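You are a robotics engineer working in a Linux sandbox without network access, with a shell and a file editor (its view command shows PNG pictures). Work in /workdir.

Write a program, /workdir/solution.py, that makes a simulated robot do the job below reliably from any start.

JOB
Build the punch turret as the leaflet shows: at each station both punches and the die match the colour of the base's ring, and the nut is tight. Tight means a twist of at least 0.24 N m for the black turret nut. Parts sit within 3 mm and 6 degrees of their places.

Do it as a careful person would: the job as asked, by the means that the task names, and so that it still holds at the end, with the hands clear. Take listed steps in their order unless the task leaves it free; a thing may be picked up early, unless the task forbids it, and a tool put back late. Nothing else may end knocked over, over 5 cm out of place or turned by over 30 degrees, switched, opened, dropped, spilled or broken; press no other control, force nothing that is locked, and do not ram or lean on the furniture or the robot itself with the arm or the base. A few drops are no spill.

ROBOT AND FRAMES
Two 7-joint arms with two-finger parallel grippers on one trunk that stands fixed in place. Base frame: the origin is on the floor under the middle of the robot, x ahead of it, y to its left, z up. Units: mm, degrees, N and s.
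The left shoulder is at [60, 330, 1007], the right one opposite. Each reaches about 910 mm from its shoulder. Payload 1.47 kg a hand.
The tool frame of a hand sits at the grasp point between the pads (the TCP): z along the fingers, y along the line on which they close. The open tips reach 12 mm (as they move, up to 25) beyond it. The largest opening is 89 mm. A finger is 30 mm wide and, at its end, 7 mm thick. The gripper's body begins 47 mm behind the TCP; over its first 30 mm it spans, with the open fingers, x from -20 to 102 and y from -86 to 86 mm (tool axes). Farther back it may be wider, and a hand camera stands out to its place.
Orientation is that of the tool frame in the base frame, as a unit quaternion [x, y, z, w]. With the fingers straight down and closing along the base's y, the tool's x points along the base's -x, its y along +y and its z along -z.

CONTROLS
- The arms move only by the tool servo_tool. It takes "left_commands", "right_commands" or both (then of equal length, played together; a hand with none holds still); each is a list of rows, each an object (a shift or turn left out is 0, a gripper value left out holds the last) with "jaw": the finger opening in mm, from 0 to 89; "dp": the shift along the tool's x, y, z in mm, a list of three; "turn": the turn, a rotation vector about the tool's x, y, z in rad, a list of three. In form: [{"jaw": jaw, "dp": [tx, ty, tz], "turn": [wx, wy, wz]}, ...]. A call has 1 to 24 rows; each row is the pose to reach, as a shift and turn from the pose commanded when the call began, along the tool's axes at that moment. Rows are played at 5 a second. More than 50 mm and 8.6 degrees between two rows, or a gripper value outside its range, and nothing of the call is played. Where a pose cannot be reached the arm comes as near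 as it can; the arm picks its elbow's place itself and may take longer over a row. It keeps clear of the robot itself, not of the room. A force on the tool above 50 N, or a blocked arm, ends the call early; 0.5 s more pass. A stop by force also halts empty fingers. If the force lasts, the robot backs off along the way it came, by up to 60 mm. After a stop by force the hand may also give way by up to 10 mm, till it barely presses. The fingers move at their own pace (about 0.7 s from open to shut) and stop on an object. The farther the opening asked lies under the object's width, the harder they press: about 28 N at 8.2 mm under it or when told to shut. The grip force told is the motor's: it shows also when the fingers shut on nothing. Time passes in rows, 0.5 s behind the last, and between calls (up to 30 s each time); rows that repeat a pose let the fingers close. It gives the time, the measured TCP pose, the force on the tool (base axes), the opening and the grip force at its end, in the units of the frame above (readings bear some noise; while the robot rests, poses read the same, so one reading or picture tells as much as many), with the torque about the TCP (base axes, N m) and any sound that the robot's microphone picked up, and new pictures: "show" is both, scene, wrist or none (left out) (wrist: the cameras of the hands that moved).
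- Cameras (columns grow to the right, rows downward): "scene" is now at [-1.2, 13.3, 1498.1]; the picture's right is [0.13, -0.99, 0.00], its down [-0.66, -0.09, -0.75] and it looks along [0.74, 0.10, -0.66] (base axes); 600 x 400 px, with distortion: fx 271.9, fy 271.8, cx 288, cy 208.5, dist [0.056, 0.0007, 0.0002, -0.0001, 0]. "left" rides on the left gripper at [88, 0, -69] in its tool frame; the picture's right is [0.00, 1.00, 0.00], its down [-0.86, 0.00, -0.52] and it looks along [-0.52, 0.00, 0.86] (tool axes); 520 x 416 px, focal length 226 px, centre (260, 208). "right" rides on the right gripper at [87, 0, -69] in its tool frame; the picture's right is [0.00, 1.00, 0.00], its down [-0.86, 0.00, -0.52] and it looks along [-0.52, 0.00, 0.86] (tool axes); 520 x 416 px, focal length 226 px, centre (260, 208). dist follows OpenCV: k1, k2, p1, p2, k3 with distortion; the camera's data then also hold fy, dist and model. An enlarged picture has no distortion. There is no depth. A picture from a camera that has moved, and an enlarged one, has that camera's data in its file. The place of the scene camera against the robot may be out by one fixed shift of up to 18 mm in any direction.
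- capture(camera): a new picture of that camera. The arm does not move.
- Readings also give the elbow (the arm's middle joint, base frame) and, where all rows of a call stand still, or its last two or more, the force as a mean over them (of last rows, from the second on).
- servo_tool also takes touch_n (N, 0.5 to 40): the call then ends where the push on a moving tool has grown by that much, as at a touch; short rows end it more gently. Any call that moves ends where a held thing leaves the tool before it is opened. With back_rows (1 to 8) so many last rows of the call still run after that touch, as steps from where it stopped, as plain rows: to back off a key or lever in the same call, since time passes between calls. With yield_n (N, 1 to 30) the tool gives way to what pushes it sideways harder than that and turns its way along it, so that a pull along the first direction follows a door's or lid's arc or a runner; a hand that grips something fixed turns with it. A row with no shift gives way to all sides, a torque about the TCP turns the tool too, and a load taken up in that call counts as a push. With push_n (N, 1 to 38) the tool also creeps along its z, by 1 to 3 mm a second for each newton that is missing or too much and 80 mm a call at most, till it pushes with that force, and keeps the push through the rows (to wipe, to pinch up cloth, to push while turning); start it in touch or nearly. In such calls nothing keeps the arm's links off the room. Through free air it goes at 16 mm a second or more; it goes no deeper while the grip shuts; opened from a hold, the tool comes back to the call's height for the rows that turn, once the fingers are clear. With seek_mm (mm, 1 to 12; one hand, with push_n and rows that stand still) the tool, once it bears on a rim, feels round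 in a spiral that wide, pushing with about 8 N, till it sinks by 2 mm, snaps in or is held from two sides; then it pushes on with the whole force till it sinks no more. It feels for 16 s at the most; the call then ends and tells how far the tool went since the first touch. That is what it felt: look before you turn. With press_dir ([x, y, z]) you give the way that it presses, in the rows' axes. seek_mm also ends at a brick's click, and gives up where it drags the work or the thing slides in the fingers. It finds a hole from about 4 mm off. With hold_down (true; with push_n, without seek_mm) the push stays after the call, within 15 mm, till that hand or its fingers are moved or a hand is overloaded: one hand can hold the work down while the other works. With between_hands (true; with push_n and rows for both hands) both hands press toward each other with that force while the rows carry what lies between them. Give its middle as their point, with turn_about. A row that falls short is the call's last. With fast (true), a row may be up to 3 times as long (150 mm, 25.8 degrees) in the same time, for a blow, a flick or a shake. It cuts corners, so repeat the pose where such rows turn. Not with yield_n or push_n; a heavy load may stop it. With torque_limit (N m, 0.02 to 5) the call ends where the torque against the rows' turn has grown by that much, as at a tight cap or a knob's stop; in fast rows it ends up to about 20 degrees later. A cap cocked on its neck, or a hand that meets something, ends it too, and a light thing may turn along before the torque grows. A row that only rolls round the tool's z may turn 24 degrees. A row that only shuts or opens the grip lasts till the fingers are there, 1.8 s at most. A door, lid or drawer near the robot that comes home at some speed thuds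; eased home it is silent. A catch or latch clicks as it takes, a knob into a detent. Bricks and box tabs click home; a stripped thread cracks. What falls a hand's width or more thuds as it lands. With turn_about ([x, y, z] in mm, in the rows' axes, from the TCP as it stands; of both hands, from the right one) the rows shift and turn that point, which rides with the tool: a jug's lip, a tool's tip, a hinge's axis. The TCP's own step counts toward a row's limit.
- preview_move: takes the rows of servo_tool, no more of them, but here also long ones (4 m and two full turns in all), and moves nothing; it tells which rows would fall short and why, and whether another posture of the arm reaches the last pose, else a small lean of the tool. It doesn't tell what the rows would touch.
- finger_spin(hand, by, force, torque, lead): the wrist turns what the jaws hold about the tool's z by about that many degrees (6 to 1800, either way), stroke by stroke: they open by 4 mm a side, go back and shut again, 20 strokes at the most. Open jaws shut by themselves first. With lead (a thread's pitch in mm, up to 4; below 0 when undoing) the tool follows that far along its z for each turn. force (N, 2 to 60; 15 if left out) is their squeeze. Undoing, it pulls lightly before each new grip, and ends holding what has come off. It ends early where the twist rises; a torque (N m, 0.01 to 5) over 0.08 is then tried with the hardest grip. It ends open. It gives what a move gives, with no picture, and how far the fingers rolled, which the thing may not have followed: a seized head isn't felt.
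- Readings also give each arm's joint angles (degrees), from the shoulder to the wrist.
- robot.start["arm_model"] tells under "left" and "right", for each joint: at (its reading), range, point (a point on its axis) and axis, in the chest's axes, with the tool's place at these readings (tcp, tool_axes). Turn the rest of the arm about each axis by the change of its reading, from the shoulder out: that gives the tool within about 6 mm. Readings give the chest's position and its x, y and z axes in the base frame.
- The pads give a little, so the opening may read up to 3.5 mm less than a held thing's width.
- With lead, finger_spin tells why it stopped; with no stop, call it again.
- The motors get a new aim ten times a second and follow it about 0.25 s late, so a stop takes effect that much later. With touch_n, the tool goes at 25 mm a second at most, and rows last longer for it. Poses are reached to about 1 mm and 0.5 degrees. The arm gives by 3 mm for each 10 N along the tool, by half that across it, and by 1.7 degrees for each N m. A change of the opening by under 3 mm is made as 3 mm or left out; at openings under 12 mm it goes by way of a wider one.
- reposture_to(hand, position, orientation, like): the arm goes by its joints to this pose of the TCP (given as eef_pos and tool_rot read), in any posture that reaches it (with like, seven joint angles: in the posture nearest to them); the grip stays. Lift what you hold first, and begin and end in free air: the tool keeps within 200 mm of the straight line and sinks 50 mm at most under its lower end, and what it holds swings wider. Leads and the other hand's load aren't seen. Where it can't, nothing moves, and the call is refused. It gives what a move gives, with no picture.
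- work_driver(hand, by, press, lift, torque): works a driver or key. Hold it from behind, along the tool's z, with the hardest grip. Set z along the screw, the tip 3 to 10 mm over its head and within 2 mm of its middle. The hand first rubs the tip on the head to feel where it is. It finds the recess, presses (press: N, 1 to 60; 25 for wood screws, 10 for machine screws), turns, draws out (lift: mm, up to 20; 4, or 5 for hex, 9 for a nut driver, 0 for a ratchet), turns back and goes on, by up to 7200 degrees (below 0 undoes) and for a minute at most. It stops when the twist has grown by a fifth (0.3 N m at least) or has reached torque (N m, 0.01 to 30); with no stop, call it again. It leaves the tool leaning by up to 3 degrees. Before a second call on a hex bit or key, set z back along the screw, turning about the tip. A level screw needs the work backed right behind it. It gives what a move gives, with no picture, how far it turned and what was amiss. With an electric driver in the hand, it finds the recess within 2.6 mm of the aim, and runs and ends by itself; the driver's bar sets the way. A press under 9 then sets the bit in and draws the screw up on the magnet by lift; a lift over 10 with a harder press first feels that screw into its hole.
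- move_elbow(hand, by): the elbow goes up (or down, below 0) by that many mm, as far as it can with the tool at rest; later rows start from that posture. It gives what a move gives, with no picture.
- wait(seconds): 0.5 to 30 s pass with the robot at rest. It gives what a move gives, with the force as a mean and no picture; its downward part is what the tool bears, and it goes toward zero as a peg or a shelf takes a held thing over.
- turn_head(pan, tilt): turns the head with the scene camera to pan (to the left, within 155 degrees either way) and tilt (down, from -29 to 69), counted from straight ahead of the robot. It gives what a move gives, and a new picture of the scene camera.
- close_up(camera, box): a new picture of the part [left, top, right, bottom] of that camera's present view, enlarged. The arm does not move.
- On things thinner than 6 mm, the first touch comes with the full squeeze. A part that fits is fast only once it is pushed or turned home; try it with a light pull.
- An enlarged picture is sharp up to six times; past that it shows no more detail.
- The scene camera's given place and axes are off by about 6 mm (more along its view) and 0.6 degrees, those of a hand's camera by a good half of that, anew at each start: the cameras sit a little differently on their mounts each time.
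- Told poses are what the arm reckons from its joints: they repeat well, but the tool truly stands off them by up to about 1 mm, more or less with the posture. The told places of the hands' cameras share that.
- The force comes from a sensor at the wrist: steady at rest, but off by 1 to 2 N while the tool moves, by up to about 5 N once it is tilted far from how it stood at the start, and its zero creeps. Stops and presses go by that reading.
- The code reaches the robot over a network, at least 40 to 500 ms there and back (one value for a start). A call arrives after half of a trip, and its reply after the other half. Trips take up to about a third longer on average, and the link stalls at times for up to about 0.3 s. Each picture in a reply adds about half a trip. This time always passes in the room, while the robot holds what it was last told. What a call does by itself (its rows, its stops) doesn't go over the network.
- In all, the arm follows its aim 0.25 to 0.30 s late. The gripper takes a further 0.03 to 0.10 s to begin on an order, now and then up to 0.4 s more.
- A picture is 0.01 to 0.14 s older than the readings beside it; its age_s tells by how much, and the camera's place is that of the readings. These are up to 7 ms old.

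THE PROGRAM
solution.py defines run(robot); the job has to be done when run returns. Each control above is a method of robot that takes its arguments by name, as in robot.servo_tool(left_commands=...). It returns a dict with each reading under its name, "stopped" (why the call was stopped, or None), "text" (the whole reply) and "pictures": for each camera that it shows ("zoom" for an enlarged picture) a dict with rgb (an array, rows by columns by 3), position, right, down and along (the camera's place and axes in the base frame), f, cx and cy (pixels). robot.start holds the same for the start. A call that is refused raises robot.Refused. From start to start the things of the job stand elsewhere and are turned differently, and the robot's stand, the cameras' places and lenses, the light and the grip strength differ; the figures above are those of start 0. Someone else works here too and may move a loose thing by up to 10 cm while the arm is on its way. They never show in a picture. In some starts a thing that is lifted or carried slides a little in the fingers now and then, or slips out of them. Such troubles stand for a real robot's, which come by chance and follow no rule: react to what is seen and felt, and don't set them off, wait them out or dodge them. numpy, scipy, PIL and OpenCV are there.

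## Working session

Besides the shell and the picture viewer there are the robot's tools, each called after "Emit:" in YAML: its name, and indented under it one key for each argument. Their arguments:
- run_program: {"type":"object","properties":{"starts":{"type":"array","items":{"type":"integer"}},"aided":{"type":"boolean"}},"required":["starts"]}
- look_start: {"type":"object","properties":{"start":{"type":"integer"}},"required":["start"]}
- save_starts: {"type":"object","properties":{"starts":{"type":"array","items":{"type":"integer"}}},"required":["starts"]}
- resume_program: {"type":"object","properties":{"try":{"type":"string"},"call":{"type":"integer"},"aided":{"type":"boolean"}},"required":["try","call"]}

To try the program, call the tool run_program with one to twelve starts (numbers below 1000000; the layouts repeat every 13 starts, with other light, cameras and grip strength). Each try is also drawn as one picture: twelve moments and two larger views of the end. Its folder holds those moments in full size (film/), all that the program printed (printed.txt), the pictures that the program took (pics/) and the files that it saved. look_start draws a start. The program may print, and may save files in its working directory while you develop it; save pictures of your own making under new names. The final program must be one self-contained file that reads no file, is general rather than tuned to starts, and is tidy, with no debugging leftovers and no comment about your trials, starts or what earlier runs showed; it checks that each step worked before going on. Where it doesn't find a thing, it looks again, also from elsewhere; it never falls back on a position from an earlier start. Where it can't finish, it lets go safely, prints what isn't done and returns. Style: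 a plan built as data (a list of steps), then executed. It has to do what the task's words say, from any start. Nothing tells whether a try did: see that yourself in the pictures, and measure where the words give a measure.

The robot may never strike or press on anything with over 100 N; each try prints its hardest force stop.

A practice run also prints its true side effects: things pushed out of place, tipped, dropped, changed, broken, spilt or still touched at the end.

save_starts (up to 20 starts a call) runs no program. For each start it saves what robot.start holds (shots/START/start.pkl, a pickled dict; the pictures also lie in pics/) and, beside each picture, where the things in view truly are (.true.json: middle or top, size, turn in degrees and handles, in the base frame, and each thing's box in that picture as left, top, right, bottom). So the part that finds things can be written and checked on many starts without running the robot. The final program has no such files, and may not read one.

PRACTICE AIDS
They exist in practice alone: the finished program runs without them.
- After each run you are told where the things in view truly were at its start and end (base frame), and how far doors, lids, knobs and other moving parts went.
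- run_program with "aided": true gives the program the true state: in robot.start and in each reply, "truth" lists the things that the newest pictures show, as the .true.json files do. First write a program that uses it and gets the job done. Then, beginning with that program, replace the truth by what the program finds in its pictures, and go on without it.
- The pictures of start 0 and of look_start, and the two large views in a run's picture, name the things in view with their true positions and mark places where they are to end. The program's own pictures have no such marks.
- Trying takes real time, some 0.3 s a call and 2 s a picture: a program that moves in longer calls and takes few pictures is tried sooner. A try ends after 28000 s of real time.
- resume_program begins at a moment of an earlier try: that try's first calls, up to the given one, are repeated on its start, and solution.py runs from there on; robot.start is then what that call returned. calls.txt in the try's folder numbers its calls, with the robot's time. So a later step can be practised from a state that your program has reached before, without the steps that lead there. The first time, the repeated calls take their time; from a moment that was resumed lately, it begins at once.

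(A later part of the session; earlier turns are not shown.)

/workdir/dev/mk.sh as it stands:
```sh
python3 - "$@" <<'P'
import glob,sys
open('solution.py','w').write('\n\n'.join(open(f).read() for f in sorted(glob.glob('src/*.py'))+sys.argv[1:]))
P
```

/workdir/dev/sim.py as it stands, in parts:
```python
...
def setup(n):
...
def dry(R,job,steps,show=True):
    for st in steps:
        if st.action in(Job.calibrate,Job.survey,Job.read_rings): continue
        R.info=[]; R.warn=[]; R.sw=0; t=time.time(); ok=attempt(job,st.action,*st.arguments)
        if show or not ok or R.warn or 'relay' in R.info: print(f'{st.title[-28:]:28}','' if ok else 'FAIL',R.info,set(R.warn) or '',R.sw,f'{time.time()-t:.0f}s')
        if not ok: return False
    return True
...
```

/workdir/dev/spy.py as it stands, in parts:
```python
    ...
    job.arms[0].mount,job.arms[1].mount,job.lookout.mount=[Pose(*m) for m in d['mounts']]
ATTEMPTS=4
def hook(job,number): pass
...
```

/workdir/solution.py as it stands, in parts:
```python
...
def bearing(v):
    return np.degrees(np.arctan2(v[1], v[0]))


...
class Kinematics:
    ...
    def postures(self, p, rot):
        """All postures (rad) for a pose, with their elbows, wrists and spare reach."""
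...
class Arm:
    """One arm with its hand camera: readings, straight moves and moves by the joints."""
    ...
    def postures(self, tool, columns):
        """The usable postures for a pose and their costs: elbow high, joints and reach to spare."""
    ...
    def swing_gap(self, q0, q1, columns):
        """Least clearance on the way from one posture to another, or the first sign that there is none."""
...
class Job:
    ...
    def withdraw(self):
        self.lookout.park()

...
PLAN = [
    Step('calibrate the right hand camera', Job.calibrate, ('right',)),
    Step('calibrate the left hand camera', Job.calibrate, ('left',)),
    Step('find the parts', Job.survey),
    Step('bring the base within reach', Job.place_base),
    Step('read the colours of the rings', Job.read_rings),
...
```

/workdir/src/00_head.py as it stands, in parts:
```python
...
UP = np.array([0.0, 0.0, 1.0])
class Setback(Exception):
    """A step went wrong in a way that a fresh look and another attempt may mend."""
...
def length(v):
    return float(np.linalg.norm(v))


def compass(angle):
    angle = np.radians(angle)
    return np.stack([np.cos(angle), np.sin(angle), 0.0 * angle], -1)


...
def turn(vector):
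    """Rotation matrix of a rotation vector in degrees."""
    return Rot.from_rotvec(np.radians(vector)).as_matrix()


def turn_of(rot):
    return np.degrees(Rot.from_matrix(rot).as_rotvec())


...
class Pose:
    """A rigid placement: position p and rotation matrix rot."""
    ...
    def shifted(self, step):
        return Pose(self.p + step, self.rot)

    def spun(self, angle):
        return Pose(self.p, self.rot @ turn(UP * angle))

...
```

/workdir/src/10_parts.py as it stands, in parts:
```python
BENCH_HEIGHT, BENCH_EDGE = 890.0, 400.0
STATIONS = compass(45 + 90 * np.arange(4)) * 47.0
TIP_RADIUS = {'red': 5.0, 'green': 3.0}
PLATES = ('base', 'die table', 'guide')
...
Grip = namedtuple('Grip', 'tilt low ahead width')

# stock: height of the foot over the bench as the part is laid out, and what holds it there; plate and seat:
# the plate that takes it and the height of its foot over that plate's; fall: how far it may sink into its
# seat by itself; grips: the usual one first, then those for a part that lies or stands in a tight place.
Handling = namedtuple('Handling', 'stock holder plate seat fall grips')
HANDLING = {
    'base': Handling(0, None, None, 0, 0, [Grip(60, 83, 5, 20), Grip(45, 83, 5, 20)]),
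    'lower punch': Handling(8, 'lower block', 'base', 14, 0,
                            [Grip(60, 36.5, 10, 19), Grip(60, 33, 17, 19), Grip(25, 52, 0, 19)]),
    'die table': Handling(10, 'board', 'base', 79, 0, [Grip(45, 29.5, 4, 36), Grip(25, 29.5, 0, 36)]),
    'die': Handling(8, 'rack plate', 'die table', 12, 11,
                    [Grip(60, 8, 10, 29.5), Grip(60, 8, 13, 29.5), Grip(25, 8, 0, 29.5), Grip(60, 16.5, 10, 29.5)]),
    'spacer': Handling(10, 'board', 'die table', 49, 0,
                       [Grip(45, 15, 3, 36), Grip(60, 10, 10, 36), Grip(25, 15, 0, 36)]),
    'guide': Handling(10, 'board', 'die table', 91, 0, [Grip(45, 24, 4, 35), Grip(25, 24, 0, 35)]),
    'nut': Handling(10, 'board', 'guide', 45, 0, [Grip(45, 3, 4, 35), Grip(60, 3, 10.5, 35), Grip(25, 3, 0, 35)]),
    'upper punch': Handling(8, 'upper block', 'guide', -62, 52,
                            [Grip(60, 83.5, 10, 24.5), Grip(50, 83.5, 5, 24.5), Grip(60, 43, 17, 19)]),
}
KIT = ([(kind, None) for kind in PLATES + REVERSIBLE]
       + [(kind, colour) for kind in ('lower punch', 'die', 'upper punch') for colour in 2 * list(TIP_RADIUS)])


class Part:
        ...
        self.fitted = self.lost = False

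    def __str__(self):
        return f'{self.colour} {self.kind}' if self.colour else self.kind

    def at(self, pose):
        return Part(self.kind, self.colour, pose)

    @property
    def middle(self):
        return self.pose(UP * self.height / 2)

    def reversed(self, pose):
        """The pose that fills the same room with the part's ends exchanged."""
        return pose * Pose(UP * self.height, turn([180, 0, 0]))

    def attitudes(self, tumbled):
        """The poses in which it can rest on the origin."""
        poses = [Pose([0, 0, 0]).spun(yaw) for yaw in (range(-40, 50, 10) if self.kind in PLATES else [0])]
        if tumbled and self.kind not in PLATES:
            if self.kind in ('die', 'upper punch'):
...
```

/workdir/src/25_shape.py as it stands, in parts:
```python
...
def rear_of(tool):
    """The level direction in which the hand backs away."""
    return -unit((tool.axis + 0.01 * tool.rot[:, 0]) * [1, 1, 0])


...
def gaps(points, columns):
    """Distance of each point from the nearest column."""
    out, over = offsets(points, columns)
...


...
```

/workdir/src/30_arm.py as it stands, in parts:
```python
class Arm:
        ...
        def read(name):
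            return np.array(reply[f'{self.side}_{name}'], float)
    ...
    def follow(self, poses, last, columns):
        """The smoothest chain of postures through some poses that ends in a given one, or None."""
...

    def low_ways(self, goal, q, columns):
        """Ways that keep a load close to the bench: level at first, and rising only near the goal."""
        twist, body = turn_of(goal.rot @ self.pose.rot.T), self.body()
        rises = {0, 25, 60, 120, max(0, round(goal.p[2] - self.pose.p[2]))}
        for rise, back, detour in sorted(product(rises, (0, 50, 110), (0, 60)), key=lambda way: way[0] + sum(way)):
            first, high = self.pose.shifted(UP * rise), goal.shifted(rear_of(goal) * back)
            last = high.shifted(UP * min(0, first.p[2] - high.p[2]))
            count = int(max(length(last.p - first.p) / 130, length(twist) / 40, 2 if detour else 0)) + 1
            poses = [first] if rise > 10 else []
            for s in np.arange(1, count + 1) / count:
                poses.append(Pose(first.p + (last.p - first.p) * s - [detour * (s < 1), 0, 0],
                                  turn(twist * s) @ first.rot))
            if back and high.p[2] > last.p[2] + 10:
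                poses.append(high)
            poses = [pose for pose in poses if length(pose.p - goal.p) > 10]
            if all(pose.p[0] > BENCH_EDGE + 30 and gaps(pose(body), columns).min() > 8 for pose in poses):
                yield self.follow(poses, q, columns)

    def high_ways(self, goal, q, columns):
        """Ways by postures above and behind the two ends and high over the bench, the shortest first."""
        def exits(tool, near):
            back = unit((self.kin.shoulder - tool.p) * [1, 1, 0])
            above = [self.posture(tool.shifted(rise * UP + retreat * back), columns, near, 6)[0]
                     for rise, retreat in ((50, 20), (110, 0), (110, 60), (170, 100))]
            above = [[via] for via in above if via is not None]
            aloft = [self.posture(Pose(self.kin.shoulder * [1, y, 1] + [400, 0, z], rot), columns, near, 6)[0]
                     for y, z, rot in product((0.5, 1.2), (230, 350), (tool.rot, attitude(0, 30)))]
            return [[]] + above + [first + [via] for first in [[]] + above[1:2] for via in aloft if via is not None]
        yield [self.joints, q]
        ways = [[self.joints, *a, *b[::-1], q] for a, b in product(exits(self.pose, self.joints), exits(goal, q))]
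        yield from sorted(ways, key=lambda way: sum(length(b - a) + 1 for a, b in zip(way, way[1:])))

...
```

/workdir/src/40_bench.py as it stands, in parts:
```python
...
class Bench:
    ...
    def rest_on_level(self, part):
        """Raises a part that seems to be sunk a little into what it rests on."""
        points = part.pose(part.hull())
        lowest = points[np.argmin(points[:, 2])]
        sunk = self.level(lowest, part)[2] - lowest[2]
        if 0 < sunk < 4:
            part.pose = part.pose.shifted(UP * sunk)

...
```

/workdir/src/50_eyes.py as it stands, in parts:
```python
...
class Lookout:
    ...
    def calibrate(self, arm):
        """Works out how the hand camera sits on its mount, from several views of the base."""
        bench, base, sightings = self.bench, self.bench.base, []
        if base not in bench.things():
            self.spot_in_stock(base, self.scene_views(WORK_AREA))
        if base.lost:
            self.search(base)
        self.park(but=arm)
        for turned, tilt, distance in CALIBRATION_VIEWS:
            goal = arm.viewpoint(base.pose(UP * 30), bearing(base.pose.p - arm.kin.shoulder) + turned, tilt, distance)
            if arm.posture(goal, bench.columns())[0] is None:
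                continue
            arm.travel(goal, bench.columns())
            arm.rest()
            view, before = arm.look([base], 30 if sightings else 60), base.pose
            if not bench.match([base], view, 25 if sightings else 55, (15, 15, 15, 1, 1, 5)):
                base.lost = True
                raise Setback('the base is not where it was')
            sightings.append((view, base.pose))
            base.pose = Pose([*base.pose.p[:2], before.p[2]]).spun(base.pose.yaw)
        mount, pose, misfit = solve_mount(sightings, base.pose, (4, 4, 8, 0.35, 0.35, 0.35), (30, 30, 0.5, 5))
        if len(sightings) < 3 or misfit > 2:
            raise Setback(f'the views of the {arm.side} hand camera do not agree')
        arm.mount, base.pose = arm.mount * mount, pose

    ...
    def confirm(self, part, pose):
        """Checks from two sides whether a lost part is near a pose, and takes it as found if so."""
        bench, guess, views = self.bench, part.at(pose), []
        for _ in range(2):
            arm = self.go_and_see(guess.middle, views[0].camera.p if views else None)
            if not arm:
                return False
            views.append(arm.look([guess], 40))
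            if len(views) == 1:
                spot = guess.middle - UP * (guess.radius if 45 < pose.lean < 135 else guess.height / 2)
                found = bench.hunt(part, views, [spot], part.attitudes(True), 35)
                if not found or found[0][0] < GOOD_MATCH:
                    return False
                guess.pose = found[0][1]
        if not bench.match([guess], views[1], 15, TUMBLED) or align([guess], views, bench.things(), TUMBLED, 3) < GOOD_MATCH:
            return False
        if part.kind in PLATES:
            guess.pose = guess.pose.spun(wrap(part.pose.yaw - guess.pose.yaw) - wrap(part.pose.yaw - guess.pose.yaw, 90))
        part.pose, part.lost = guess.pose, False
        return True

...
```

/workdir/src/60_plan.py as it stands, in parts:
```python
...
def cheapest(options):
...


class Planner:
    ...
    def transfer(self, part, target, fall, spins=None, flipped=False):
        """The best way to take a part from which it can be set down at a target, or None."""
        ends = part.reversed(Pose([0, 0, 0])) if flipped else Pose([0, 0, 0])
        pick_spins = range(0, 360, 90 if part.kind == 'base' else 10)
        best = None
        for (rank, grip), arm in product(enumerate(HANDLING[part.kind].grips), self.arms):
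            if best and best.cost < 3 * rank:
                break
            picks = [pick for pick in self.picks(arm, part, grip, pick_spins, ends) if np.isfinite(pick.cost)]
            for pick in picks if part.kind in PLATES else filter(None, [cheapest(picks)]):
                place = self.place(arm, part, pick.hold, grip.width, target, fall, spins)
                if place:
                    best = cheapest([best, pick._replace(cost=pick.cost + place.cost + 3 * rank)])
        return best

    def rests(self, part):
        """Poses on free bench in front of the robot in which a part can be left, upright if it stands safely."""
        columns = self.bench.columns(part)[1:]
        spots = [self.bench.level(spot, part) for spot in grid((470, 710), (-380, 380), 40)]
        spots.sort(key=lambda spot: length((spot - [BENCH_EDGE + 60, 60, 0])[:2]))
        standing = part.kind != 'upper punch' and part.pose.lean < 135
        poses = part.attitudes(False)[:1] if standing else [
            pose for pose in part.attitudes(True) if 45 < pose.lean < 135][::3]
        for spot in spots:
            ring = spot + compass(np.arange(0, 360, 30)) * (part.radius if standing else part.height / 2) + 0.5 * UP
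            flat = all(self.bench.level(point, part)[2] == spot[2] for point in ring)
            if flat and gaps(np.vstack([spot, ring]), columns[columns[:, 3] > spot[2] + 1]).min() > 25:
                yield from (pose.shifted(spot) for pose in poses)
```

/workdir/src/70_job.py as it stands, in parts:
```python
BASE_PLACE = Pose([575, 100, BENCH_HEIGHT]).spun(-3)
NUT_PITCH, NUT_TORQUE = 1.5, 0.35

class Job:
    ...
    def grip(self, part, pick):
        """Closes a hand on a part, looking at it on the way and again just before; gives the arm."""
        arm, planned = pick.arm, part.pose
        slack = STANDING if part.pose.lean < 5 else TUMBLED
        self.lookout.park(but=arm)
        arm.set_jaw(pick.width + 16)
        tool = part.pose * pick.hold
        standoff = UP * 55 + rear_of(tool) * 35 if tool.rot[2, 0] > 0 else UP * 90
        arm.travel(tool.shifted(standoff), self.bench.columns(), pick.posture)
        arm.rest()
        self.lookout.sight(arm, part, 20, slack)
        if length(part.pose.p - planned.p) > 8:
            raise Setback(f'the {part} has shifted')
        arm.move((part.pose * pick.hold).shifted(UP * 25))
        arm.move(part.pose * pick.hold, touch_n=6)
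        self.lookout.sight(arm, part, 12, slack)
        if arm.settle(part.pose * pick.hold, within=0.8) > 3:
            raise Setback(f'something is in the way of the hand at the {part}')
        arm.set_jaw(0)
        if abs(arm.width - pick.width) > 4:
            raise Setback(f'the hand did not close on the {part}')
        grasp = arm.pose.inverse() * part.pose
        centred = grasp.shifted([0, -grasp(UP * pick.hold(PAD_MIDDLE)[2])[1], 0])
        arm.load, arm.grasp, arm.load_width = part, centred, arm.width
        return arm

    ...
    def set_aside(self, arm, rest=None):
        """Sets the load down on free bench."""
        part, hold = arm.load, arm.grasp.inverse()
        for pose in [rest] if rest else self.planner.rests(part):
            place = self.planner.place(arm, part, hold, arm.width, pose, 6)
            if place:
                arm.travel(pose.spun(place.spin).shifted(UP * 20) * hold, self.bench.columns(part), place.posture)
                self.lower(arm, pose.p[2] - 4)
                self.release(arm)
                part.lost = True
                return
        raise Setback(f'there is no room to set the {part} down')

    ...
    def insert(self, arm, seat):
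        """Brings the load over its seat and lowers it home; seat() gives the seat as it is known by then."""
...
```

View /workdir/dev/a.png

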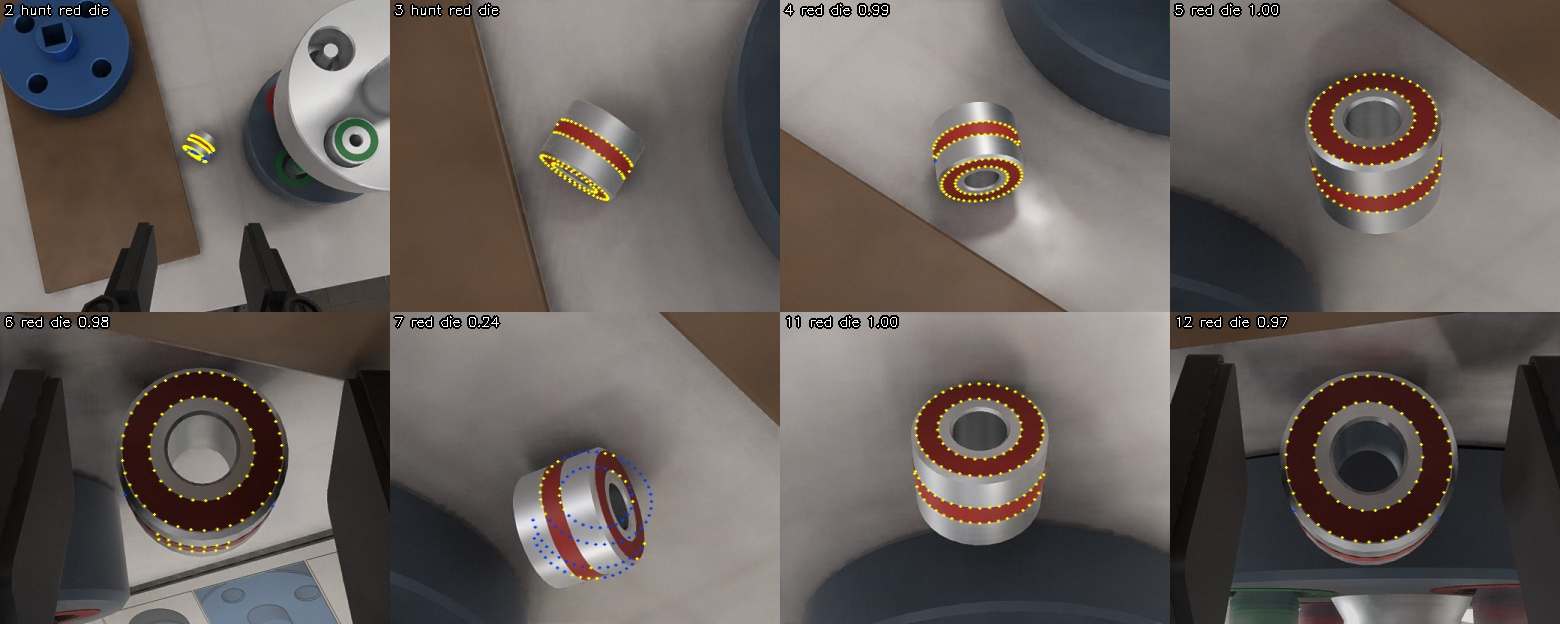

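```bash
cd /workdir; cat dev/sim.py
```

```text
# kinematic dry run with perfect perception
import sys; sys.path.insert(0,'dev')
from vis import *
import time
class Refused(Exception): pass
class Fake:
    Refused=Refused
    def __init__(s,n):
        s.start=start(n); s.st={}; s.n=0; s.warn=[]
        for side in('left','right'):
            k=Kinematics(s.start,side); q=np.radians(s.start[side+'_joint angles']); p,R,_,_=k.forward(q); s.st[side]=[k,q,Pose(p,R),88.8]
    def reply(s,stopped=None):
        r={'stopped':stopped,'text':''}; s.n+=1
        for side,(k,q,P,w) in s.st.items(): r.update({side+'_eef_pos':P.p,side+'_tool_rot':Rot.from_matrix(P.rot).as_quat(),side+'_joint angles':np.degrees(q),side+'_contact_force':[0,0,0],side+'_gripper_width':w})
        return r
    def wait(s,seconds): return s.reply()
    def finger_spin(s,**k): s.job.bench.plate('nut').pose.p[2]=1096; return s.reply('torque')
    def reposture_to(s,hand,position,like,orientation):
        s.st[hand][1]=np.radians(like); s.st[hand][2]=Pose(position,Rot.from_quat(orientation).as_matrix()); s.sw+=1; return s.reply()
    def servo_tool(s,**k):
        side='left' if 'left_commands' in k else 'right'; S=s.st[side]; P0=S[2]
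        for r in k[side+'_commands']:
            if 'jaw' in r: S[3]=r['jaw'] or s.width
            if 'dp' in r:
                S[2]=P0*Pose(r['dp'],turn(np.degrees(r['turn']))); q=S[1].copy()
                for it in range(30):
                    p,Rm,pts,ax=S[0].forward(q); e=np.r_[(S[2].p-p)/200,np.radians(turn_of(S[2].rot@Rm.T))]; J=np.vstack([np.cross(ax,p-pts).T/200,ax.T]); q=np.clip(q+J.T@np.linalg.solve(J@J.T+1e-3*np.eye(6),e),S[0].low,S[0].high)
                    if length(e)<1e-3: break
                if length(e)>.005: s.warn.append('unreachable')
                if length(q-S[1])>.7: s.warn.append(f'jump {length(q-S[1]):.1f}')
                S[1]=q
        return s.reply()
def setup(n):
    R=Fake(n); R.sw=0; job=Job(R); R.job=job; B=job.bench; L=job.lookout
    T={}
    for f in glob.glob(f'shots/{n}/pics/*.true.json'):
        for t in json.load(open(f))['things']: T[tuple(t['centre'])]=t
    T=conv(T.values()); tb=[q for q in T if q.kind=='die table'][0]
    for k,d in(('guide',[170,0,0]),('spacer',[305,-40,0])):
        if not any(q.kind==k for q in T): T.append(Part(k,None,Pose(tb.pose(d),tb.pose.rot)))
    sp=[q for q in T if q.kind=='spacer'][0]; T.append(Part('nut',None,Pose(sp.pose([0,80,0]))))
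    for p in B.parts:
        q=[q for q in T if (q.kind,q.colour)==(p.kind,p.colour)]
        if not q: print('missing',p); return None,None
        T.remove(q[0]); p.pose=Pose([*q[0].pose.p[:2],890+HANDLING[p.kind].stock],q[0].pose.rot)
    B.lay_out_fixtures(); job.colours=['red','green','red','green']
    for a in job.arms: a.look=lambda *a,**k:None; a.note(R.reply()); a.aim=a.pose
    B.match=lambda *a,**k:True
    def search(p): p.lost=False; p.pose=R.rest or p.pose
    L.search=search; R.rest=None; sa=job.set_aside
    def set_aside(arm,rest=None): sa(arm,rest); R.rest=rest; R.info.append('relay')
    job.set_aside=set_aside; g=job.grip
    def grip(part,pick): R.width=pick.width; R.info.append(f'{pick.arm.side[0]} t{(part.pose*pick.hold).inverse().lean-180:.0f} h{bearing((part.pose*pick.hold).axis):.0f} c{pick.cost:.1f}'); return g(part,pick)
    job.grip=grip; sl=job.seat_load
    def seat_load(arm,h,drop,entry): R.info.append(f'h{bearing(arm.pose.axis):.0f} d{drop:.0f}'); return sl(arm,h,drop,entry)
    job.seat_load=seat_load
    def lower(arm,h): arm.shift(UP*(h+(3 if not HANDLING[arm.load.kind].fall else 0)-arm.load.pose.p[2])); return 0
    job.lower=lower
    return R,job
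def dry(R,job,steps,show=True):
    for st in steps:
        if st.action in(Job.calibrate,Job.survey,Job.read_rings): continue
        R.info=[]; R.warn=[]; R.sw=0; t=time.time(); ok=attempt(job,st.action,*st.arguments)
        if show or not ok or R.warn or 'relay' in R.info: print(f'{st.title[-28:]:28}','' if ok else 'FAIL',R.info,set(R.warn) or '',R.sw,f'{time.time()-t:.0f}s')
        if not ok: return False
    return True
if __name__=='__main__':
    for n in map(int,sys.argv[2:]):
        R,job=setup(n)
        if R: job.withdraw(); print('start',n,job.bench.base.pose.p,job.bench.base.pose.yaw); dry(R,job,PLAN,sys.argv[1]=='v')
```

```bash
cd /workdir; cat > dev/ed.py <<'P'
def rep(f,a,b):
    s=open(f).read(); assert s.count(a)==1,(f,a,s.count(a)); open(f,'w').write(s.replace(a,b))
def between(f,a,b,new):
    s=open(f).read(); i=s.index(a); j=s.index(b,i) if b else len(s); open(f,'w').write(s[:i]+new+s[j:])
P
python3 - <<'P'
import sys; sys.path.insert(0,'dev')
from ed import *
rep('src/50_eyes.py',"(30, 30, 0.5, 5))","(30, 30, 0.05, 5))")
between('src/10_parts.py',"# stock: height","KIT = ",'''# stock: height of the foot over the bench as the part is laid out, and what holds it there; plate and seat:
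# the plate that takes it and the height of its foot over that plate's; fall: how far it may sink into its
# seat by itself; grips: those for a part that stands, the usual one first; side_grips: those for one that lies.
Handling = namedtuple('Handling', 'stock holder plate seat fall grips side_grips', defaults=[()])
HANDLING = {
    'base': Handling(0, None, None, 0, 0, [Grip(60, 83, 5, 20), Grip(45, 83, 5, 20)]),
    'lower punch': Handling(8, 'lower block', 'base', 14, 0, [Grip(60, 36.5, 10, 19), Grip(25, 52, 0, 19)],
                            [Grip(60, 33, 17, 19), Grip(72, 33, 16, 19), Grip(45, 42, 17, 19)]),
    'die table': Handling(10, 'board', 'base', 79, 0, [Grip(45, 29.5, 4, 36), Grip(25, 29.5, 0, 36)]),
    'die': Handling(8, 'rack plate', 'die table', 12, 12,
                    [Grip(60, 8, 8.5, 29.5), Grip(25, 8, 0, 29.5), Grip(60, 16.5, 10, 29.5)],
                    [Grip(68, 5.5, 11.5, 29.5), Grip(45, 1.5, 12.5, 29.5)]),
    'spacer': Handling(10, 'board', 'die table', 49, 0, [Grip(45, 15, 3, 36), Grip(25, 15, 0, 36)],
                       [Grip(60, 10, 9.5, 36), Grip(45, 6, 9.5, 36)]),
    'guide': Handling(10, 'board', 'die table', 91, 0, [Grip(45, 24, 4, 35), Grip(25, 24, 0, 35)]),
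    'nut': Handling(10, 'board', 'guide', 45, 0, [Grip(45, 3, 4, 35), Grip(25, 3, 0, 35)], [Grip(68, 2.5, 9, 35)]),
    'upper punch': Handling(8, 'upper block', 'guide', -62, 52,
                            [Grip(60, 83.5, 10, 24.5), Grip(50, 83.5, 5, 24.5), Grip(60, 55, 10, 19)],
                            [Grip(60, 43, 17, 19), Grip(72, 43, 16, 19)]),
}
''')
rep('src/10_parts.py','''    def reversed(self, pose):''','''    @property
    def lies(self):
        return 45 < self.pose.lean < 135

    def reversed(self, pose):''')
rep('src/60_plan.py',"""        best = None
        for (rank, grip), arm in product(enumerate(HANDLING[part.kind].grips), self.arms):""","""        how, best = HANDLING[part.kind], None
        for (rank, grip), arm in product(enumerate(how.side_grips if part.lies or flipped else how.grips), self.arms):""")
rep('src/40_bench.py','''        """Raises a part that seems to be sunk a little into what it rests on."""''','''        """Puts a lying part that seems to be a little over or in the surface under it right on that surface."""''')
rep('src/40_bench.py',"if 0 < sunk < 4:","if part.lies and abs(sunk) < 4:")
rep('src/50_eyes.py',"guess.radius if 45 < pose.lean < 135 else","guess.radius if guess.lies else")
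rep('src/60_plan.py',"pose for pose in part.attitudes(True) if 45 < pose.lean < 135]","pose for pose in part.attitudes(True) if part.at(pose).lies]")
rep('src/70_job.py',"""            raise Setback(f'the hand did not close on the {part}')""","""            part.lost = True
            raise Setback(f'the hand did not close on the {part}')""")
between('src/30_arm.py',"    def low_ways","    def high_ways",'''    def low_ways(self, goal, q, columns):
        """Ways that keep a load close to the bench: level at first, bent toward the robot, rising near the goal."""
        twist, body = turn_of(goal.rot @ self.pose.rot.T), self.body()
        rises = {0, 25, 60, 120, max(0, round(goal.p[2] - self.pose.p[2]))}
        ways = product(rises, (0, 50, 110), (0, 60, 120, 180))
        for rise, back, detour in sorted(ways, key=lambda way: np.dot(way, (2, 1, 0.7))):
            first, high = self.pose.shifted(UP * rise), goal.shifted(rear_of(goal) * back)
            last = high.shifted(UP * min(0, first.p[2] - high.p[2]))
            count = int(max(length(last.p - first.p) / 130, length(twist) / 40, 2 if detour else 0)) + 1
            poses = [first] if rise > 10 else []
            for s in np.arange(1, count + 1) / count:
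                spot = first.p + (last.p - first.p) * s
                spot[0] -= np.clip(spot[0] - BENCH_EDGE - 65, 0, detour * (s < 1))
                poses.append(Pose(spot, turn(twist * s) @ first.rot))
            if back and high.p[2] > last.p[2] + 10:
                poses.append(high)
            poses = [pose for pose in poses if length(pose.p - goal.p) > 10]
            if all(pose.p[0] > BENCH_EDGE + 30 and gaps(pose(body), columns).min() > 8 for pose in poses):
                yield self.follow(poses, q, columns)

''')
rep('dev/sim.py',"s.sw+=1; return","s.sw+=1; s.job.arms[hand=='right'].load and s.zs.append(int(position[2]-890)); return")
rep('dev/sim.py',"s.n=0; s.warn=[]","s.n=0; s.warn=[]; s.zs=[]")
rep('dev/sim.py',"R.warn=[]; R.sw=0;","R.warn=[]; R.zs=[]; R.sw=0;")
rep('dev/sim.py',"or 'relay' in R.info:","or 'relay' in R.info or len(R.zs)>1 and max(R.zs[:-1])>R.zs[-1]+45 and 'table' not in st.title and 'guide' not in st.title:")
rep('dev/sim.py',"R.sw,f'{time","R.sw,R.zs,f'{time")
P
sh dev/mk.sh; time python3 dev/sim.py v 1
```

```text
start 1 [584.  91. 890.] -13.000000000000002
bring the base within reach   ['r t-60 h77 c2.6']  1 [] 0s
lower punch at the far right  ['r t-60 h22 c10.5', 'h72 d0']  7 [156, 144, 132, 119] 3s
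lower punch at the near left  ['l t-60 h-38 c2.7', 'h-38 d0']  7 [119, 119, 119, 119] 1s
ower punch at the near right  ['r t-60 h2 c2.7', 'h42 d0']  9 [119, 119, 119, 119, 119] 2s
 lower punch at the far left  ['l t-60 h-48 c5.7', 'h-118 d0']  6 [347, 119] 2s
fit the die table             ['l t-45 h-17 c6.2', 'h-23 d0']  6 [145, 145, 151, 261, 288] 1s
fit the die at the far right  ['r t-60 h-78 c8.4', 'h112 d8']  5 [467, 167] 4s
fit the die at the near left  ['l t-60 h-48 c4.5', 'h-53 d8']  9 [84, 84, 84, 84, 167, 167] 2s
it the die at the near right  ['r t-60 h62 c4.7', 'h42 d8']  8 [84, 84, 84, 84, 167] 3s
fit the die at the far left   ['l t-60 h-58 c7.4', 'h-118 d8']  5 [467, 167] 3s
fit the spacer                ['l t-45 h-17 c6.1', 'h-23 d0']  9 [130, 130, 130, 130, 130, 286, 286] 1s
fit the guide                 ['l t-45 h-17 c5.7', 'h-23 d0']  9 [236, 236, 236, 236, 236, 282, 282] 1s
put the nut on                ['l t-45 h-10 c2.1', 'h-23 d0']  9 [178, 178, 178, 178, 178, 274, 274] 1s
tighten the nut               []  1 [] 0s
 upper punch at the far left  ['l t-60 h-58 c12.4', 'h-38 d21']  10 [201, 201, 201, 201, 201, 201, 328, 328] 4s
upper punch at the far right  ['r t-60 h92 c10.7', 'h97 d1']  6 [176, 176, 176, 328] 3s
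upper punch at the near left  ['l t-60 h12 c3.7', 'h-48 d1']  8 [176, 176, 176, 328, 328] 3s
pper punch at the near right  ['r t-60 h12 c3.9', 'h57 d1']  5 [176, 176, 328] 2s
withdraw the hands            []  1 [] 0s
real	0m36.154s
user	0m35.860s
sys	0m0.392s
```

```bash
cd /workdir; cat > dev/s4.py <<'P'
import sys; sys.path.insert(0,'dev')
from sim import *
import solution as S
n=int(sys.argv[1]); k=int(sys.argv[2])
R,job=setup(n); job.withdraw(); dry(R,job,PLAN[:k],False)
lw=Arm.low_ways; fo=Arm.follow
def follow(s,poses,last,cols):
    w=fo(s,poses,last,cols)
    print('  poses',[(p.p.round().astype(int)-[0,0,890]).tolist()+[round(bearing(p.axis)),len(s.postures(p,cols)[0])] for p in poses])
    if w: print('     gaps',[round(s.swing_gap(a,b,cols)) for a,b in zip(w,w[1:])],[round(np.degrees(abs(a-b).max())) for a,b in zip(w,w[1:])])
    return w
def low(s,goal,q,cols):
    print('from',s.pose.p.round(),np.degrees(s.joints).round(),'to',goal.p.round(),np.degrees(q).round()); yield from lw(s,goal,q,cols)
Arm.follow=follow; Arm.low_ways=low
dry(R,job,PLAN[k:k+1])
P
python3 dev/s4.py 1 13 | cut -c1-220 | head -60
```

```text
 lower punch at the far left  ['l t-60 h-48 c5.7', 'h-118 d0']  6 [347, 119] 3s
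fit the die at the far right  ['r t-60 h-78 c8.4', 'h112 d8']  5 [467, 167] 4s
from [ 499. -220.  949.] [ 34.  30.  16. 114. -12. -23.  -1.] to [ 642.  191. 1057.] [  -9.   58.    7.   32.   49.  118. -108.]
  poses [[499, -220, 119, -58, 288], [465, -118, 119, -73, 222], [465, -15, 119, -88, 150], [465, 88, 119, -103, 109], [642, 191, 119, -118, 28]]
     gaps [18, 28, 26, 7, 0, 18] [21, 60, 26, 32, 79, 40]
  poses [[499, -220, 119, -58, 288], [465, -107, 119, -73, 225], [465, 7, 119, -88, 146], [465, 121, 119, -103, 109], [665, 235, 119, -118, 0], [665, 235, 167, -118, 0]]
  poses [[499, -220, 167, -58, 201], [465, -118, 167, -73, 180], [465, -15, 167, -88, 145], [465, 88, 167, -103, 111]]
  poses [[499, -220, 167, -58, 201], [465, -107, 167, -73, 182], [465, 7, 167, -88, 142], [504, 121, 167, -103, 108], [665, 235, 167, -118, 0]]
  poses [[499, -220, 119, -58, 288], [465, -119, 119, -70, 278], [465, -17, 119, -82, 165], [465, 85, 119, -94, 123], [474, 186, 119, -106, 105], [693, 288, 119, -118, 0], [693, 288, 167, -118, 0]]
  poses [[499, -220, 179, -58, 183], [465, -118, 176, -73, 175], [465, -15, 173, -88, 144], [465, 88, 170, -103, 109]]
     gaps [18, 48, 48, 18, -1] [41, 61, 42, 24, 86]
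  poses [[499, -220, 179, -58, 183], [465, -107, 176, -73, 176], [465, 7, 173, -88, 143], [504, 121, 170, -103, 109], [665, 235, 167, -118, 0]]
  poses [[499, -220, 167, -58, 201], [465, -107, 167, -73, 182], [465, 7, 167, -88, 142], [465, 121, 167, -103, 106], [665, 235, 167, -118, 0]]
  poses [[499, -220, 179, -58, 183], [465, -107, 176, -73, 176], [465, 7, 173, -88, 143], [465, 121, 170, -103, 111], [665, 235, 167, -118, 0]]
  poses [[499, -220, 167, -58, 201], [465, -119, 167, -70, 200], [465, -17, 167, -82, 158], [465, 85, 167, -94, 121], [474, 186, 167, -106, 110], [693, 288, 167, -118, 0]]
  poses [[499, -220, 179, -58, 183], [465, -119, 177, -70, 191], [465, -17, 174, -82, 151], [465, 85, 172, -94, 125], [474, 186, 170, -106, 109], [693, 288, 167, -118, 0]]
fit the die at the far left   ['l t-60 h-58 c7.4', 'h-118 d8']  5 [467, 167] 4s
```

```bash
cd /workdir; python3 - <<'P'
import sys; sys.path.insert(0,'dev')
from ed import *
between('src/30_arm.py',"    def low_ways","    def high_ways",'''    def low_ways(self, goal, q, columns):
        """Ways that keep a load close to the bench: straight or round the turret, and rising only near the goal."""
        twist, body = turn_of(goal.rot @ self.pose.rot.T), self.body()
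        rises = {0, 25, 60, 120, max(0, round(goal.p[2] - self.pose.p[2]))}
        ways = product(rises, (0, 50, 110), (0, 100, 130))
        for rise, back, berth in sorted(ways, key=lambda way: np.dot(way, (2, 1, 0.7))):
            first, high = self.pose.shifted(UP * rise), goal.shifted(rear_of(goal) * back)
            last = high.p + UP * min(0, first.p[2] - high.p[2])
            if berth:
                spots = round_the_turret(first.p, last, berth)
            else:
                spots = np.linspace(first.p, last, int(max(length(last - first.p) / 130, length(twist) / 40)) + 2)
            poses = [Pose(spot, turn(twist * share) @ first.rot)
                     for spot, share in zip(spots, np.linspace(0, 1, len(spots)))]
            if back and high.p[2] > last[2] + 10:
                poses.append(high)
            poses = [pose for pose in poses if min(length(pose.p - end.p) for end in (self.pose, goal)) > 10]
            if all(pose.p[0] > BENCH_EDGE + 30 and gaps(pose(body), columns).min() > 8 for pose in poses):
                yield self.follow(poses, q, columns)

''')
s=open('src/30_arm.py').read()
s='''def round_the_turret(first, last, berth):
    """Spots from one to another that pass the turret on the robot's side at some distance, and stay over the bench."""
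    ends = np.array([(bearing(p) % 360, length(p[:2]), p[2]) for p in (first - BASE_PLACE.p, last - BASE_PLACE.p)])
    angle, radius, z = np.linspace(*ends, int(abs(ends[1, 0] - ends[0, 0]) / 35) + 3)[1:-1].T
    spots = BASE_PLACE.p + compass(angle) * np.maximum(radius, berth)[:, None] + UP * z[:, None]
    spots[:, 0] = np.maximum(spots[:, 0], BASE_PLACE.p[0] - berth)
    return [first, *spots, last]


'''+s
open('src/30_arm.py','w').write(s)
rep('src/70_job.py',"BASE_PLACE = Pose([575, 100, BENCH_HEIGHT]).spun(-3)\n","")
rep('src/10_parts.py',"STATIONS = compass","BASE_PLACE = Pose([575, 100, BENCH_HEIGHT]).spun(-3)\nSTATIONS = compass")
rep('src/60_plan.py',"""            for pick in picks if part.kind in PLATES else filter(None, [cheapest(picks)]):
                place = self.place(arm, part, pick.hold, grip.width, target, fall, spins)
                if place:
                    best = cheapest([best, pick._replace(cost=pick.cost + place.cost + 3 * rank)])
""","""            for alike in [[pick] for pick in picks] if part.kind in PLATES else filter(None, [picks]):
                place = self.place(arm, part, alike[0].hold, grip.width, target, fall, spins)
                for pick in alike if place else ():
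                    swing = (target.spun(place.spin) * alike[0].hold).rot @ (part.pose * pick.hold).rot.T
                    cost = pick.cost + place.cost + 3 * rank + length(turn_of(swing)) / 50
                    best = cheapest([best, pick._replace(cost=cost)])
""")
P
sh dev/mk.sh; time python3 dev/sim.py v 1
```

```text
start 1 [584.  91. 890.] -13.000000000000002
bring the base within reach   ['r t-60 h77 c2.8']  1 [] 0s
lower punch at the far right  ['r t-60 h22 c11.5', 'h72 d0']  6 [347, 198, 119] 3s
lower punch at the near left  ['l t-60 h-38 c2.7', 'h-38 d0']  7 [119, 119, 119, 119] 1s
ower punch at the near right  ['r t-60 h52 c3.0', 'h42 d0']  9 [119, 119, 119, 119, 119] 2s
 lower punch at the far left  ['l t-60 h-48 c7.1', 'h-118 d0']  13 [156, 152, 147, 142, 138, 133, 128, 124, 119] 2s
fit the die table             ['l t-45 h-17 c6.3', 'h-23 d0']  6 [145, 145, 151, 261, 288] 1s
fit the die at the far right  ['r t-60 h122 c10.2', 'h112 d8']  6 [167, 167, 167] 3s
fit the die at the near left  ['l t-60 h-48 c4.6', 'h-53 d8']  9 [59, 59, 59, 59, 59, 167] 2s
it the die at the near right  ['r t-60 h62 c5.1', 'h42 d8']  8 [84, 84, 84, 84, 167] 2s
fit the die at the far left   ['l t-60 h-58 c8.6', 'h-118 d8']  12 [119, 119, 119, 119, 119, 119, 119, 119, 167] 3s
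fit the spacer                ['l t-45 h-17 c6.2', 'h-23 d0']  10 [130, 130, 130, 130, 130, 130, 286, 286] 1s
fit the guide                 ['l t-45 h-17 c5.9', 'h-23 d0']  9 [236, 236, 236, 236, 236, 282, 282] 1s
put the nut on                ['l t-45 h-20 c2.3', 'h-23 d0']  10 [178, 178, 178, 178, 178, 178, 274, 274] 1s
tighten the nut               []  1 [] 0s
 upper punch at the far left  ['l t-60 h-58 c12.8', 'h-38 d21']  10 [176, 176, 176, 176, 176, 176, 328, 328] 3s
upper punch at the far right  ['r t-60 h92 c10.8', 'h97 d1']  6 [236, 236, 236, 328] 3s
upper punch at the near left  ['l t-60 h12 c4.9', 'h-48 d1']  10 [176, 176, 176, 176, 176, 176, 328] 3s
pper punch at the near right  ['r t-60 h62 c4.7', 'h57 d1']  6 [176, 176, 176, 328] 2s
withdraw the hands            []  1 [] 0s
real	0m35.304s
user	0m35.063s
sys	0m0.350s
```

```bash
cd /workdir; python3 dev/s4.py 1 5 | cut -c1-220 | head -40
```

```text
from [ 554. -160.  987.] [ 18.  -3.  -3. 153. -13. -30.   7.] to [ 585.   -0. 1010.] [ -24.   14.   51.  116.   73.   33. -108.]
  poses [[554, -160, 120, 22, 253], [570, -80, 120, 47, 307]]
     gaps [18, -3, -6] [33, 70, 64]
  poses [[554, -160, 122, 22, 256], [570, -80, 121, 47, 307]]
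     gaps [18, -1, -6] [31, 73, 64]
  poses [[554, -160, 120, 22, 253], [577, -81, 120, 47, 314]]
     gaps [18, -3, -2] [33, 68, 65]
  poses [[554, -160, 122, 22, 256], [577, -81, 121, 47, 313]]
     gaps [18, 0, -2] [31, 71, 65]
  poses [[554, -160, 157, 22, 281], [570, -80, 138, 47, 276]]
     gaps [18, -3, 9] [46, 75, 77]
  poses [[554, -160, 120, 22, 253], [577, -81, 120, 47, 314]]
     gaps [18, -3, -2] [33, 68, 65]
  poses [[554, -160, 122, 22, 256], [577, -81, 121, 47, 313]]
     gaps [18, 0, -2] [31, 71, 65]
  poses [[554, -160, 157, 22, 281], [577, -81, 138, 47, 260]]
     gaps [18, 3, 15] [30, 88, 26]
  poses [[554, -160, 157, 22, 281], [577, -81, 138, 47, 260]]
     gaps [18, 3, 15] [30, 88, 26]
  poses [[554, -160, 217, 22, 222], [570, -80, 168, 47, 214]]
  poses [[554, -160, 217, 22, 222], [562, -104, 168, 47, 212], [570, -48, 120, 72, 159]]
     gaps [11, 6, 1, 15] [65, 52, 30, 24]
  poses [[554, -160, 217, 22, 222], [577, -81, 168, 47, 208]]
     gaps [0, -1, 13] [84, 88, 61]
  poses [[554, -160, 217, 22, 222], [577, -81, 168, 47, 208]]
     gaps [0, -1, 13] [84, 88, 61]
  poses [[554, -160, 217, 22, 222], [563, -104, 168, 47, 212], [570, -48, 120, 72, 159]]
     gaps [9, 7, 2, 15] [68, 50, 28, 24]
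  poses [[554, -160, 217, 22, 222], [563, -104, 168, 47, 212], [570, -48, 120, 72, 159]]
     gaps [9, 7, 2, 15] [68, 50, 28, 24]
lower punch at the far right  ['r t-60 h22 c11.5', 'h72 d0']  6 [347, 198, 119] 4s
```

```bash
cd /workdir; python3 - <<'P'
import sys; sys.path.insert(0,'dev')
from ed import *
rep('src/30_arm.py',"""        ways = product(rises, (0, 50, 110), (0, 100, 130))
        for rise, back, berth in sorted(ways, key=lambda way: np.dot(way, (2, 1, 0.7))):""","""        ways = product(rises, (0, 50, 110), (0, 100, 130), (1, 3))
        for rise, back, berth, fineness in sorted(ways, key=lambda way: np.dot(way, (2, 1, 0.7, 40))):""")
rep('src/30_arm.py',"""                spots = np.linspace(first.p, last, int(max(length(last - first.p) / 130, length(twist) / 40)) + 2)
""","""                count = max(length(last - first.p) / 130, length(twist) / 40)
                spots = np.linspace(first.p, last, int(count * fineness) + 2)
""")
rep('src/30_arm.py',"round_the_turret(first.p, last, berth)\n","round_the_turret(first.p, last, berth, 45 / fineness)\n")
rep('src/30_arm.py',"def round_the_turret(first, last, berth):","def round_the_turret(first, last, berth, pitch):")
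rep('src/30_arm.py',"ends[0, 0]) / 35) + 3)","ends[0, 0]) / pitch) + 3)")
P
sh dev/mk.sh; (python3 dev/sim.py q 0 1 2 3 4 5 6 > dev/o1.txt 2>&1 &  python3 dev/sim.py q 7 8 9 10 11 12 > dev/o2.txt 2>&1; wait); cat dev/o1.txt dev/o2.txt | cut -c1-170
```

```text
start 0 [602. 111. 890.] 0.0
start 1 [584.  91. 890.] -13.000000000000002
lower punch at the far right  ['r t-60 h22 c11.5', 'h72 d0']  9 [216, 197, 177, 158, 139, 119] 2s
start 2 [585. 110. 890.] 3.0000000000000004
lower punch at the far right  ['r t-60 h12 c11.1', 'h102 d0']  6 [216, 184, 152, 119] 2s
start 3 [645.  85. 890.] 17.0
start 4 [611.  87. 890.] 18.0
start 5 [663.  91. 890.] -9.0
lower punch at the far right  ['r t-60 h12 c12.3', 'h92 d0']  6 [216, 184, 152, 119] 3s
start 6 [584. 109. 890.] -23.000000000000004
lower punch at the far right  ['r t-25 h62 c16.2', 'h67 d0']  7 [235, 187, 138] 1s
ower punch at the near right  ['r t-60 h52 c2.8', 'h42 d0']  8 [216, 184, 152, 119] 2s
start 7 [619. 105. 890.] 5.0
lower punch at the far right  ['r t-60 h-3 c11.0', 'h112 d0']  9 [216, 187, 158, 129] 2s
start 8 [626.  99. 890.] 9.0
lower punch at the far right  ['r t-60 h-19 c11.3', 'h117 d0']  9 [216, 192, 168, 144, 119] 2s
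start 9 [652.  86. 890.] -6.000000000000001
fit the guide                 ['l t-45 h-27 c6.0', 'h-33 d0'] {'jump 0.8'} 10 [236, 236, 236, 236, 236, 282, 282] 1s
start 10 [616. 100. 890.] 3.0000000000000004
lower punch at the far right  ['r t-25 h78 c15.9', 'h67 d0']  6 [308, 138] 3s
start 11 [593.  94. 890.] -29.000000000000004
lower punch at the far right  ['r t-60 h0 c11.3', 'h102 d0']  9 [216, 184, 152, 119] 2s
start 12 [669. 103. 890.] 10.999999999999998
lower punch at the far right  ['r t-60 h25 c11.6', 'h72 d0']  10 [216, 197, 177, 158, 139, 119] 2s
```

```bash
cd /workdir; sed -i 's/^ATTEMPTS=4/ATTEMPTS=5/' dev/spy.py; echo "STOP=99" > dev/_r.py; sh dev/mk.sh dev/spy.py dev/_r.py
```

```text
(no output)
```

Emit:
run_program:
  starts: [0,2]
  aided: true

```text
start 0: the program ran to its end; ended at 351 s after 245 calls; force stops 0; side effects: none; picture: runs/026_start0/film.png
truly, at the start (base frame, mm): turret base middle [602.0, 111.0, 998.0], turned -90.0 degrees; silver die table middle [546.0, 345.0, 924.0], turned -96.0 degrees; blue punch guide middle [715.0, 328.0, 918.0], turned -96.0 degrees; brass turret spacer middle [845.0, 275.0, 921.0], turned -96.0 degrees; green lower punch middle [596.0, -91.0, 943.0], turned -98.0 degrees; green die middle [522.0, -80.0, 909.0], turned -98.0 degrees; green upper punch middle [680.0, -103.0, 945.0], turned -98.0 degrees; red lower punch middle [578.0, -213.0, 943.0], turned -98.0 degrees; red die middle [504.0, -202.0, 909.0], turned -98.0 degrees; red upper punch middle [662.0, -225.0, 945.0], turned -98.0 degrees; green lower punch middle [587.0, -152.0, 943.0], turned -98.0 degrees; green die middle [513.0, -141.0, 909.0], turned -98.0 degrees; green upper punch middle [671.0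, -164.0, 945.0], turned -98.0 degrees; red lower punch middle [569.0, -275.0, 943.0], turned -98.0 degrees; red die middle [495.0, -264.0, 909.0], turned -98.0 degrees; red upper punch middle [654.0, -287.0, 945.0], turned -98.0 degrees
truly, at the end (base frame, mm): turret base middle [577.0, 99.0, 998.0], turned -93.0 degrees; silver die table middle [546.0, 345.0, 924.0], turned -96.0 degrees; blue punch guide middle [715.0, 328.0, 918.0], turned -96.0 degrees; brass turret spacer middle [845.0, 275.0, 921.0], turned -96.0 degrees; green lower punch middle [546.0, 134.0, 949.0], turned -91.0 degrees; green die middle [522.0, -80.0, 909.0], turned -98.0 degrees; green upper punch middle [680.0, -103.0, 945.0], turned -98.0 degrees; red lower punch middle [625.0, -239.0, 909.0], turned -163.0 degrees; red die middle [504.0, -202.0, 909.0], turned -98.0 degrees; red upper punch middle [662.0, -225.0, 945.0], turned -98.0 degrees; green lower punch middle [608.0, 65.0, 949.0], turned 14.0 degrees; green die middle [513.0, -141.0, 909.0], turned -98.0 degrees; green upper punch middle [671.0, -164.0, 945.0], turned -98.0 degrees; red lower punch middle [542.0, 68.0, 949.0], turned -106.0 degrees; red die middle [495.0, -264.0, 909.0], turned -98.0 degrees; red upper punch middle [654.0, -287.0, 945.0], turned -98.0 degrees
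Setback the red lower punch slipped out of the left hand
Setback no hand can get at the red lower punch
Setback no hand can get at the red lower punch
Setback no hand can get at the red lower punch
Setback no hand can get at the red lower punch
NOT DONE from fit the lower punch at the far left

start 2: the program ran to its end; ended at 284 s after 174 calls; force stops 0; side effects: none; picture: runs/026_start2/film.png
truly, at the start (base frame, mm): turret base middle [585.0, 110.0, 998.0], turned -87.0 degrees; silver die table middle [513.0, 306.0, 924.0], turned -87.0 degrees; blue punch guide middle [683.0, 315.0, 918.0], turned -87.0 degrees; brass turret spacer middle [820.0, 281.0, 921.0], turned -87.0 degrees; green lower punch middle [588.0, -76.0, 943.0], turned -88.0 degrees; green die middle [513.0, -79.0, 909.0], turned -88.0 degrees; green upper punch middle [673.0, -72.0, 945.0], turned -88.0 degrees; red lower punch middle [593.0, -200.0, 943.0], turned -88.0 degrees; red die middle [518.0, -202.0, 909.0], turned -88.0 degrees; red upper punch middle [678.0, -196.0, 945.0], turned -88.0 degrees; green lower punch middle [591.0, -138.0, 943.0], turned -88.0 degrees; green die middle [516.0, -140.0, 909.0], turned -88.0 degrees; green upper punch middle [676.0, -134.0, 945.0], turned -88.0 degrees; red lower punch middle [596.0, -261.0, 943.0], turned -88.0 degrees; red die middle [521.0, -264.0, 909.0], turned -88.0 degrees; red upper punch middle [681.0, -258.0, 945.0], turned -88.0 degrees
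truly, at the end (base frame, mm): turret base middle [581.0, 98.0, 998.0], turned -93.0 degrees; silver die table middle [513.0, 306.0, 924.0], turned -87.0 degrees; blue punch guide middle [683.0, 315.0, 918.0], turned -87.0 degrees; brass turret spacer middle [820.0, 281.0, 921.0], turned -87.0 degrees; green lower punch middle [588.0, -76.0, 943.0], turned -88.0 degrees; green die middle [513.0, -79.0, 909.0], turned -88.0 degrees; green upper punch middle [673.0, -72.0, 945.0], turned -88.0 degrees; red lower punch middle [593.0, -200.0, 943.0], turned -88.0 degrees; red die middle [518.0, -202.0, 909.0], turned -88.0 degrees; red upper punch middle [678.0, -196.0, 945.0], turned -88.0 degrees; green lower punch middle [819.0, 224.0, 901.0], turned -94.0 degrees; green die middle [516.0, -140.0, 909.0], turned -88.0 degrees; green upper punch middle [676.0, -134.0, 945.0], turned -88.0 degrees; red lower punch middle [596.0, -261.0, 943.0], turned -88.0 degrees; red die middle [521.0, -264.0, 909.0], turned -88.0 degrees; red upper punch middle [681.0, -258.0, 945.0], turned -88.0 degrees
Setback the green lower punch does not sit right
Setback no hand can get at the green lower punch
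Setback no hand can get at the green lower punch
Setback no hand can get at the green lower punch
Setback no hand can get at the green lower punch
NOT DONE from fit the lower punch at the far right
```

```bash
cd /workdir; ls runs | tail -3
```

```text
025_start1
026_start0
026_start2
```

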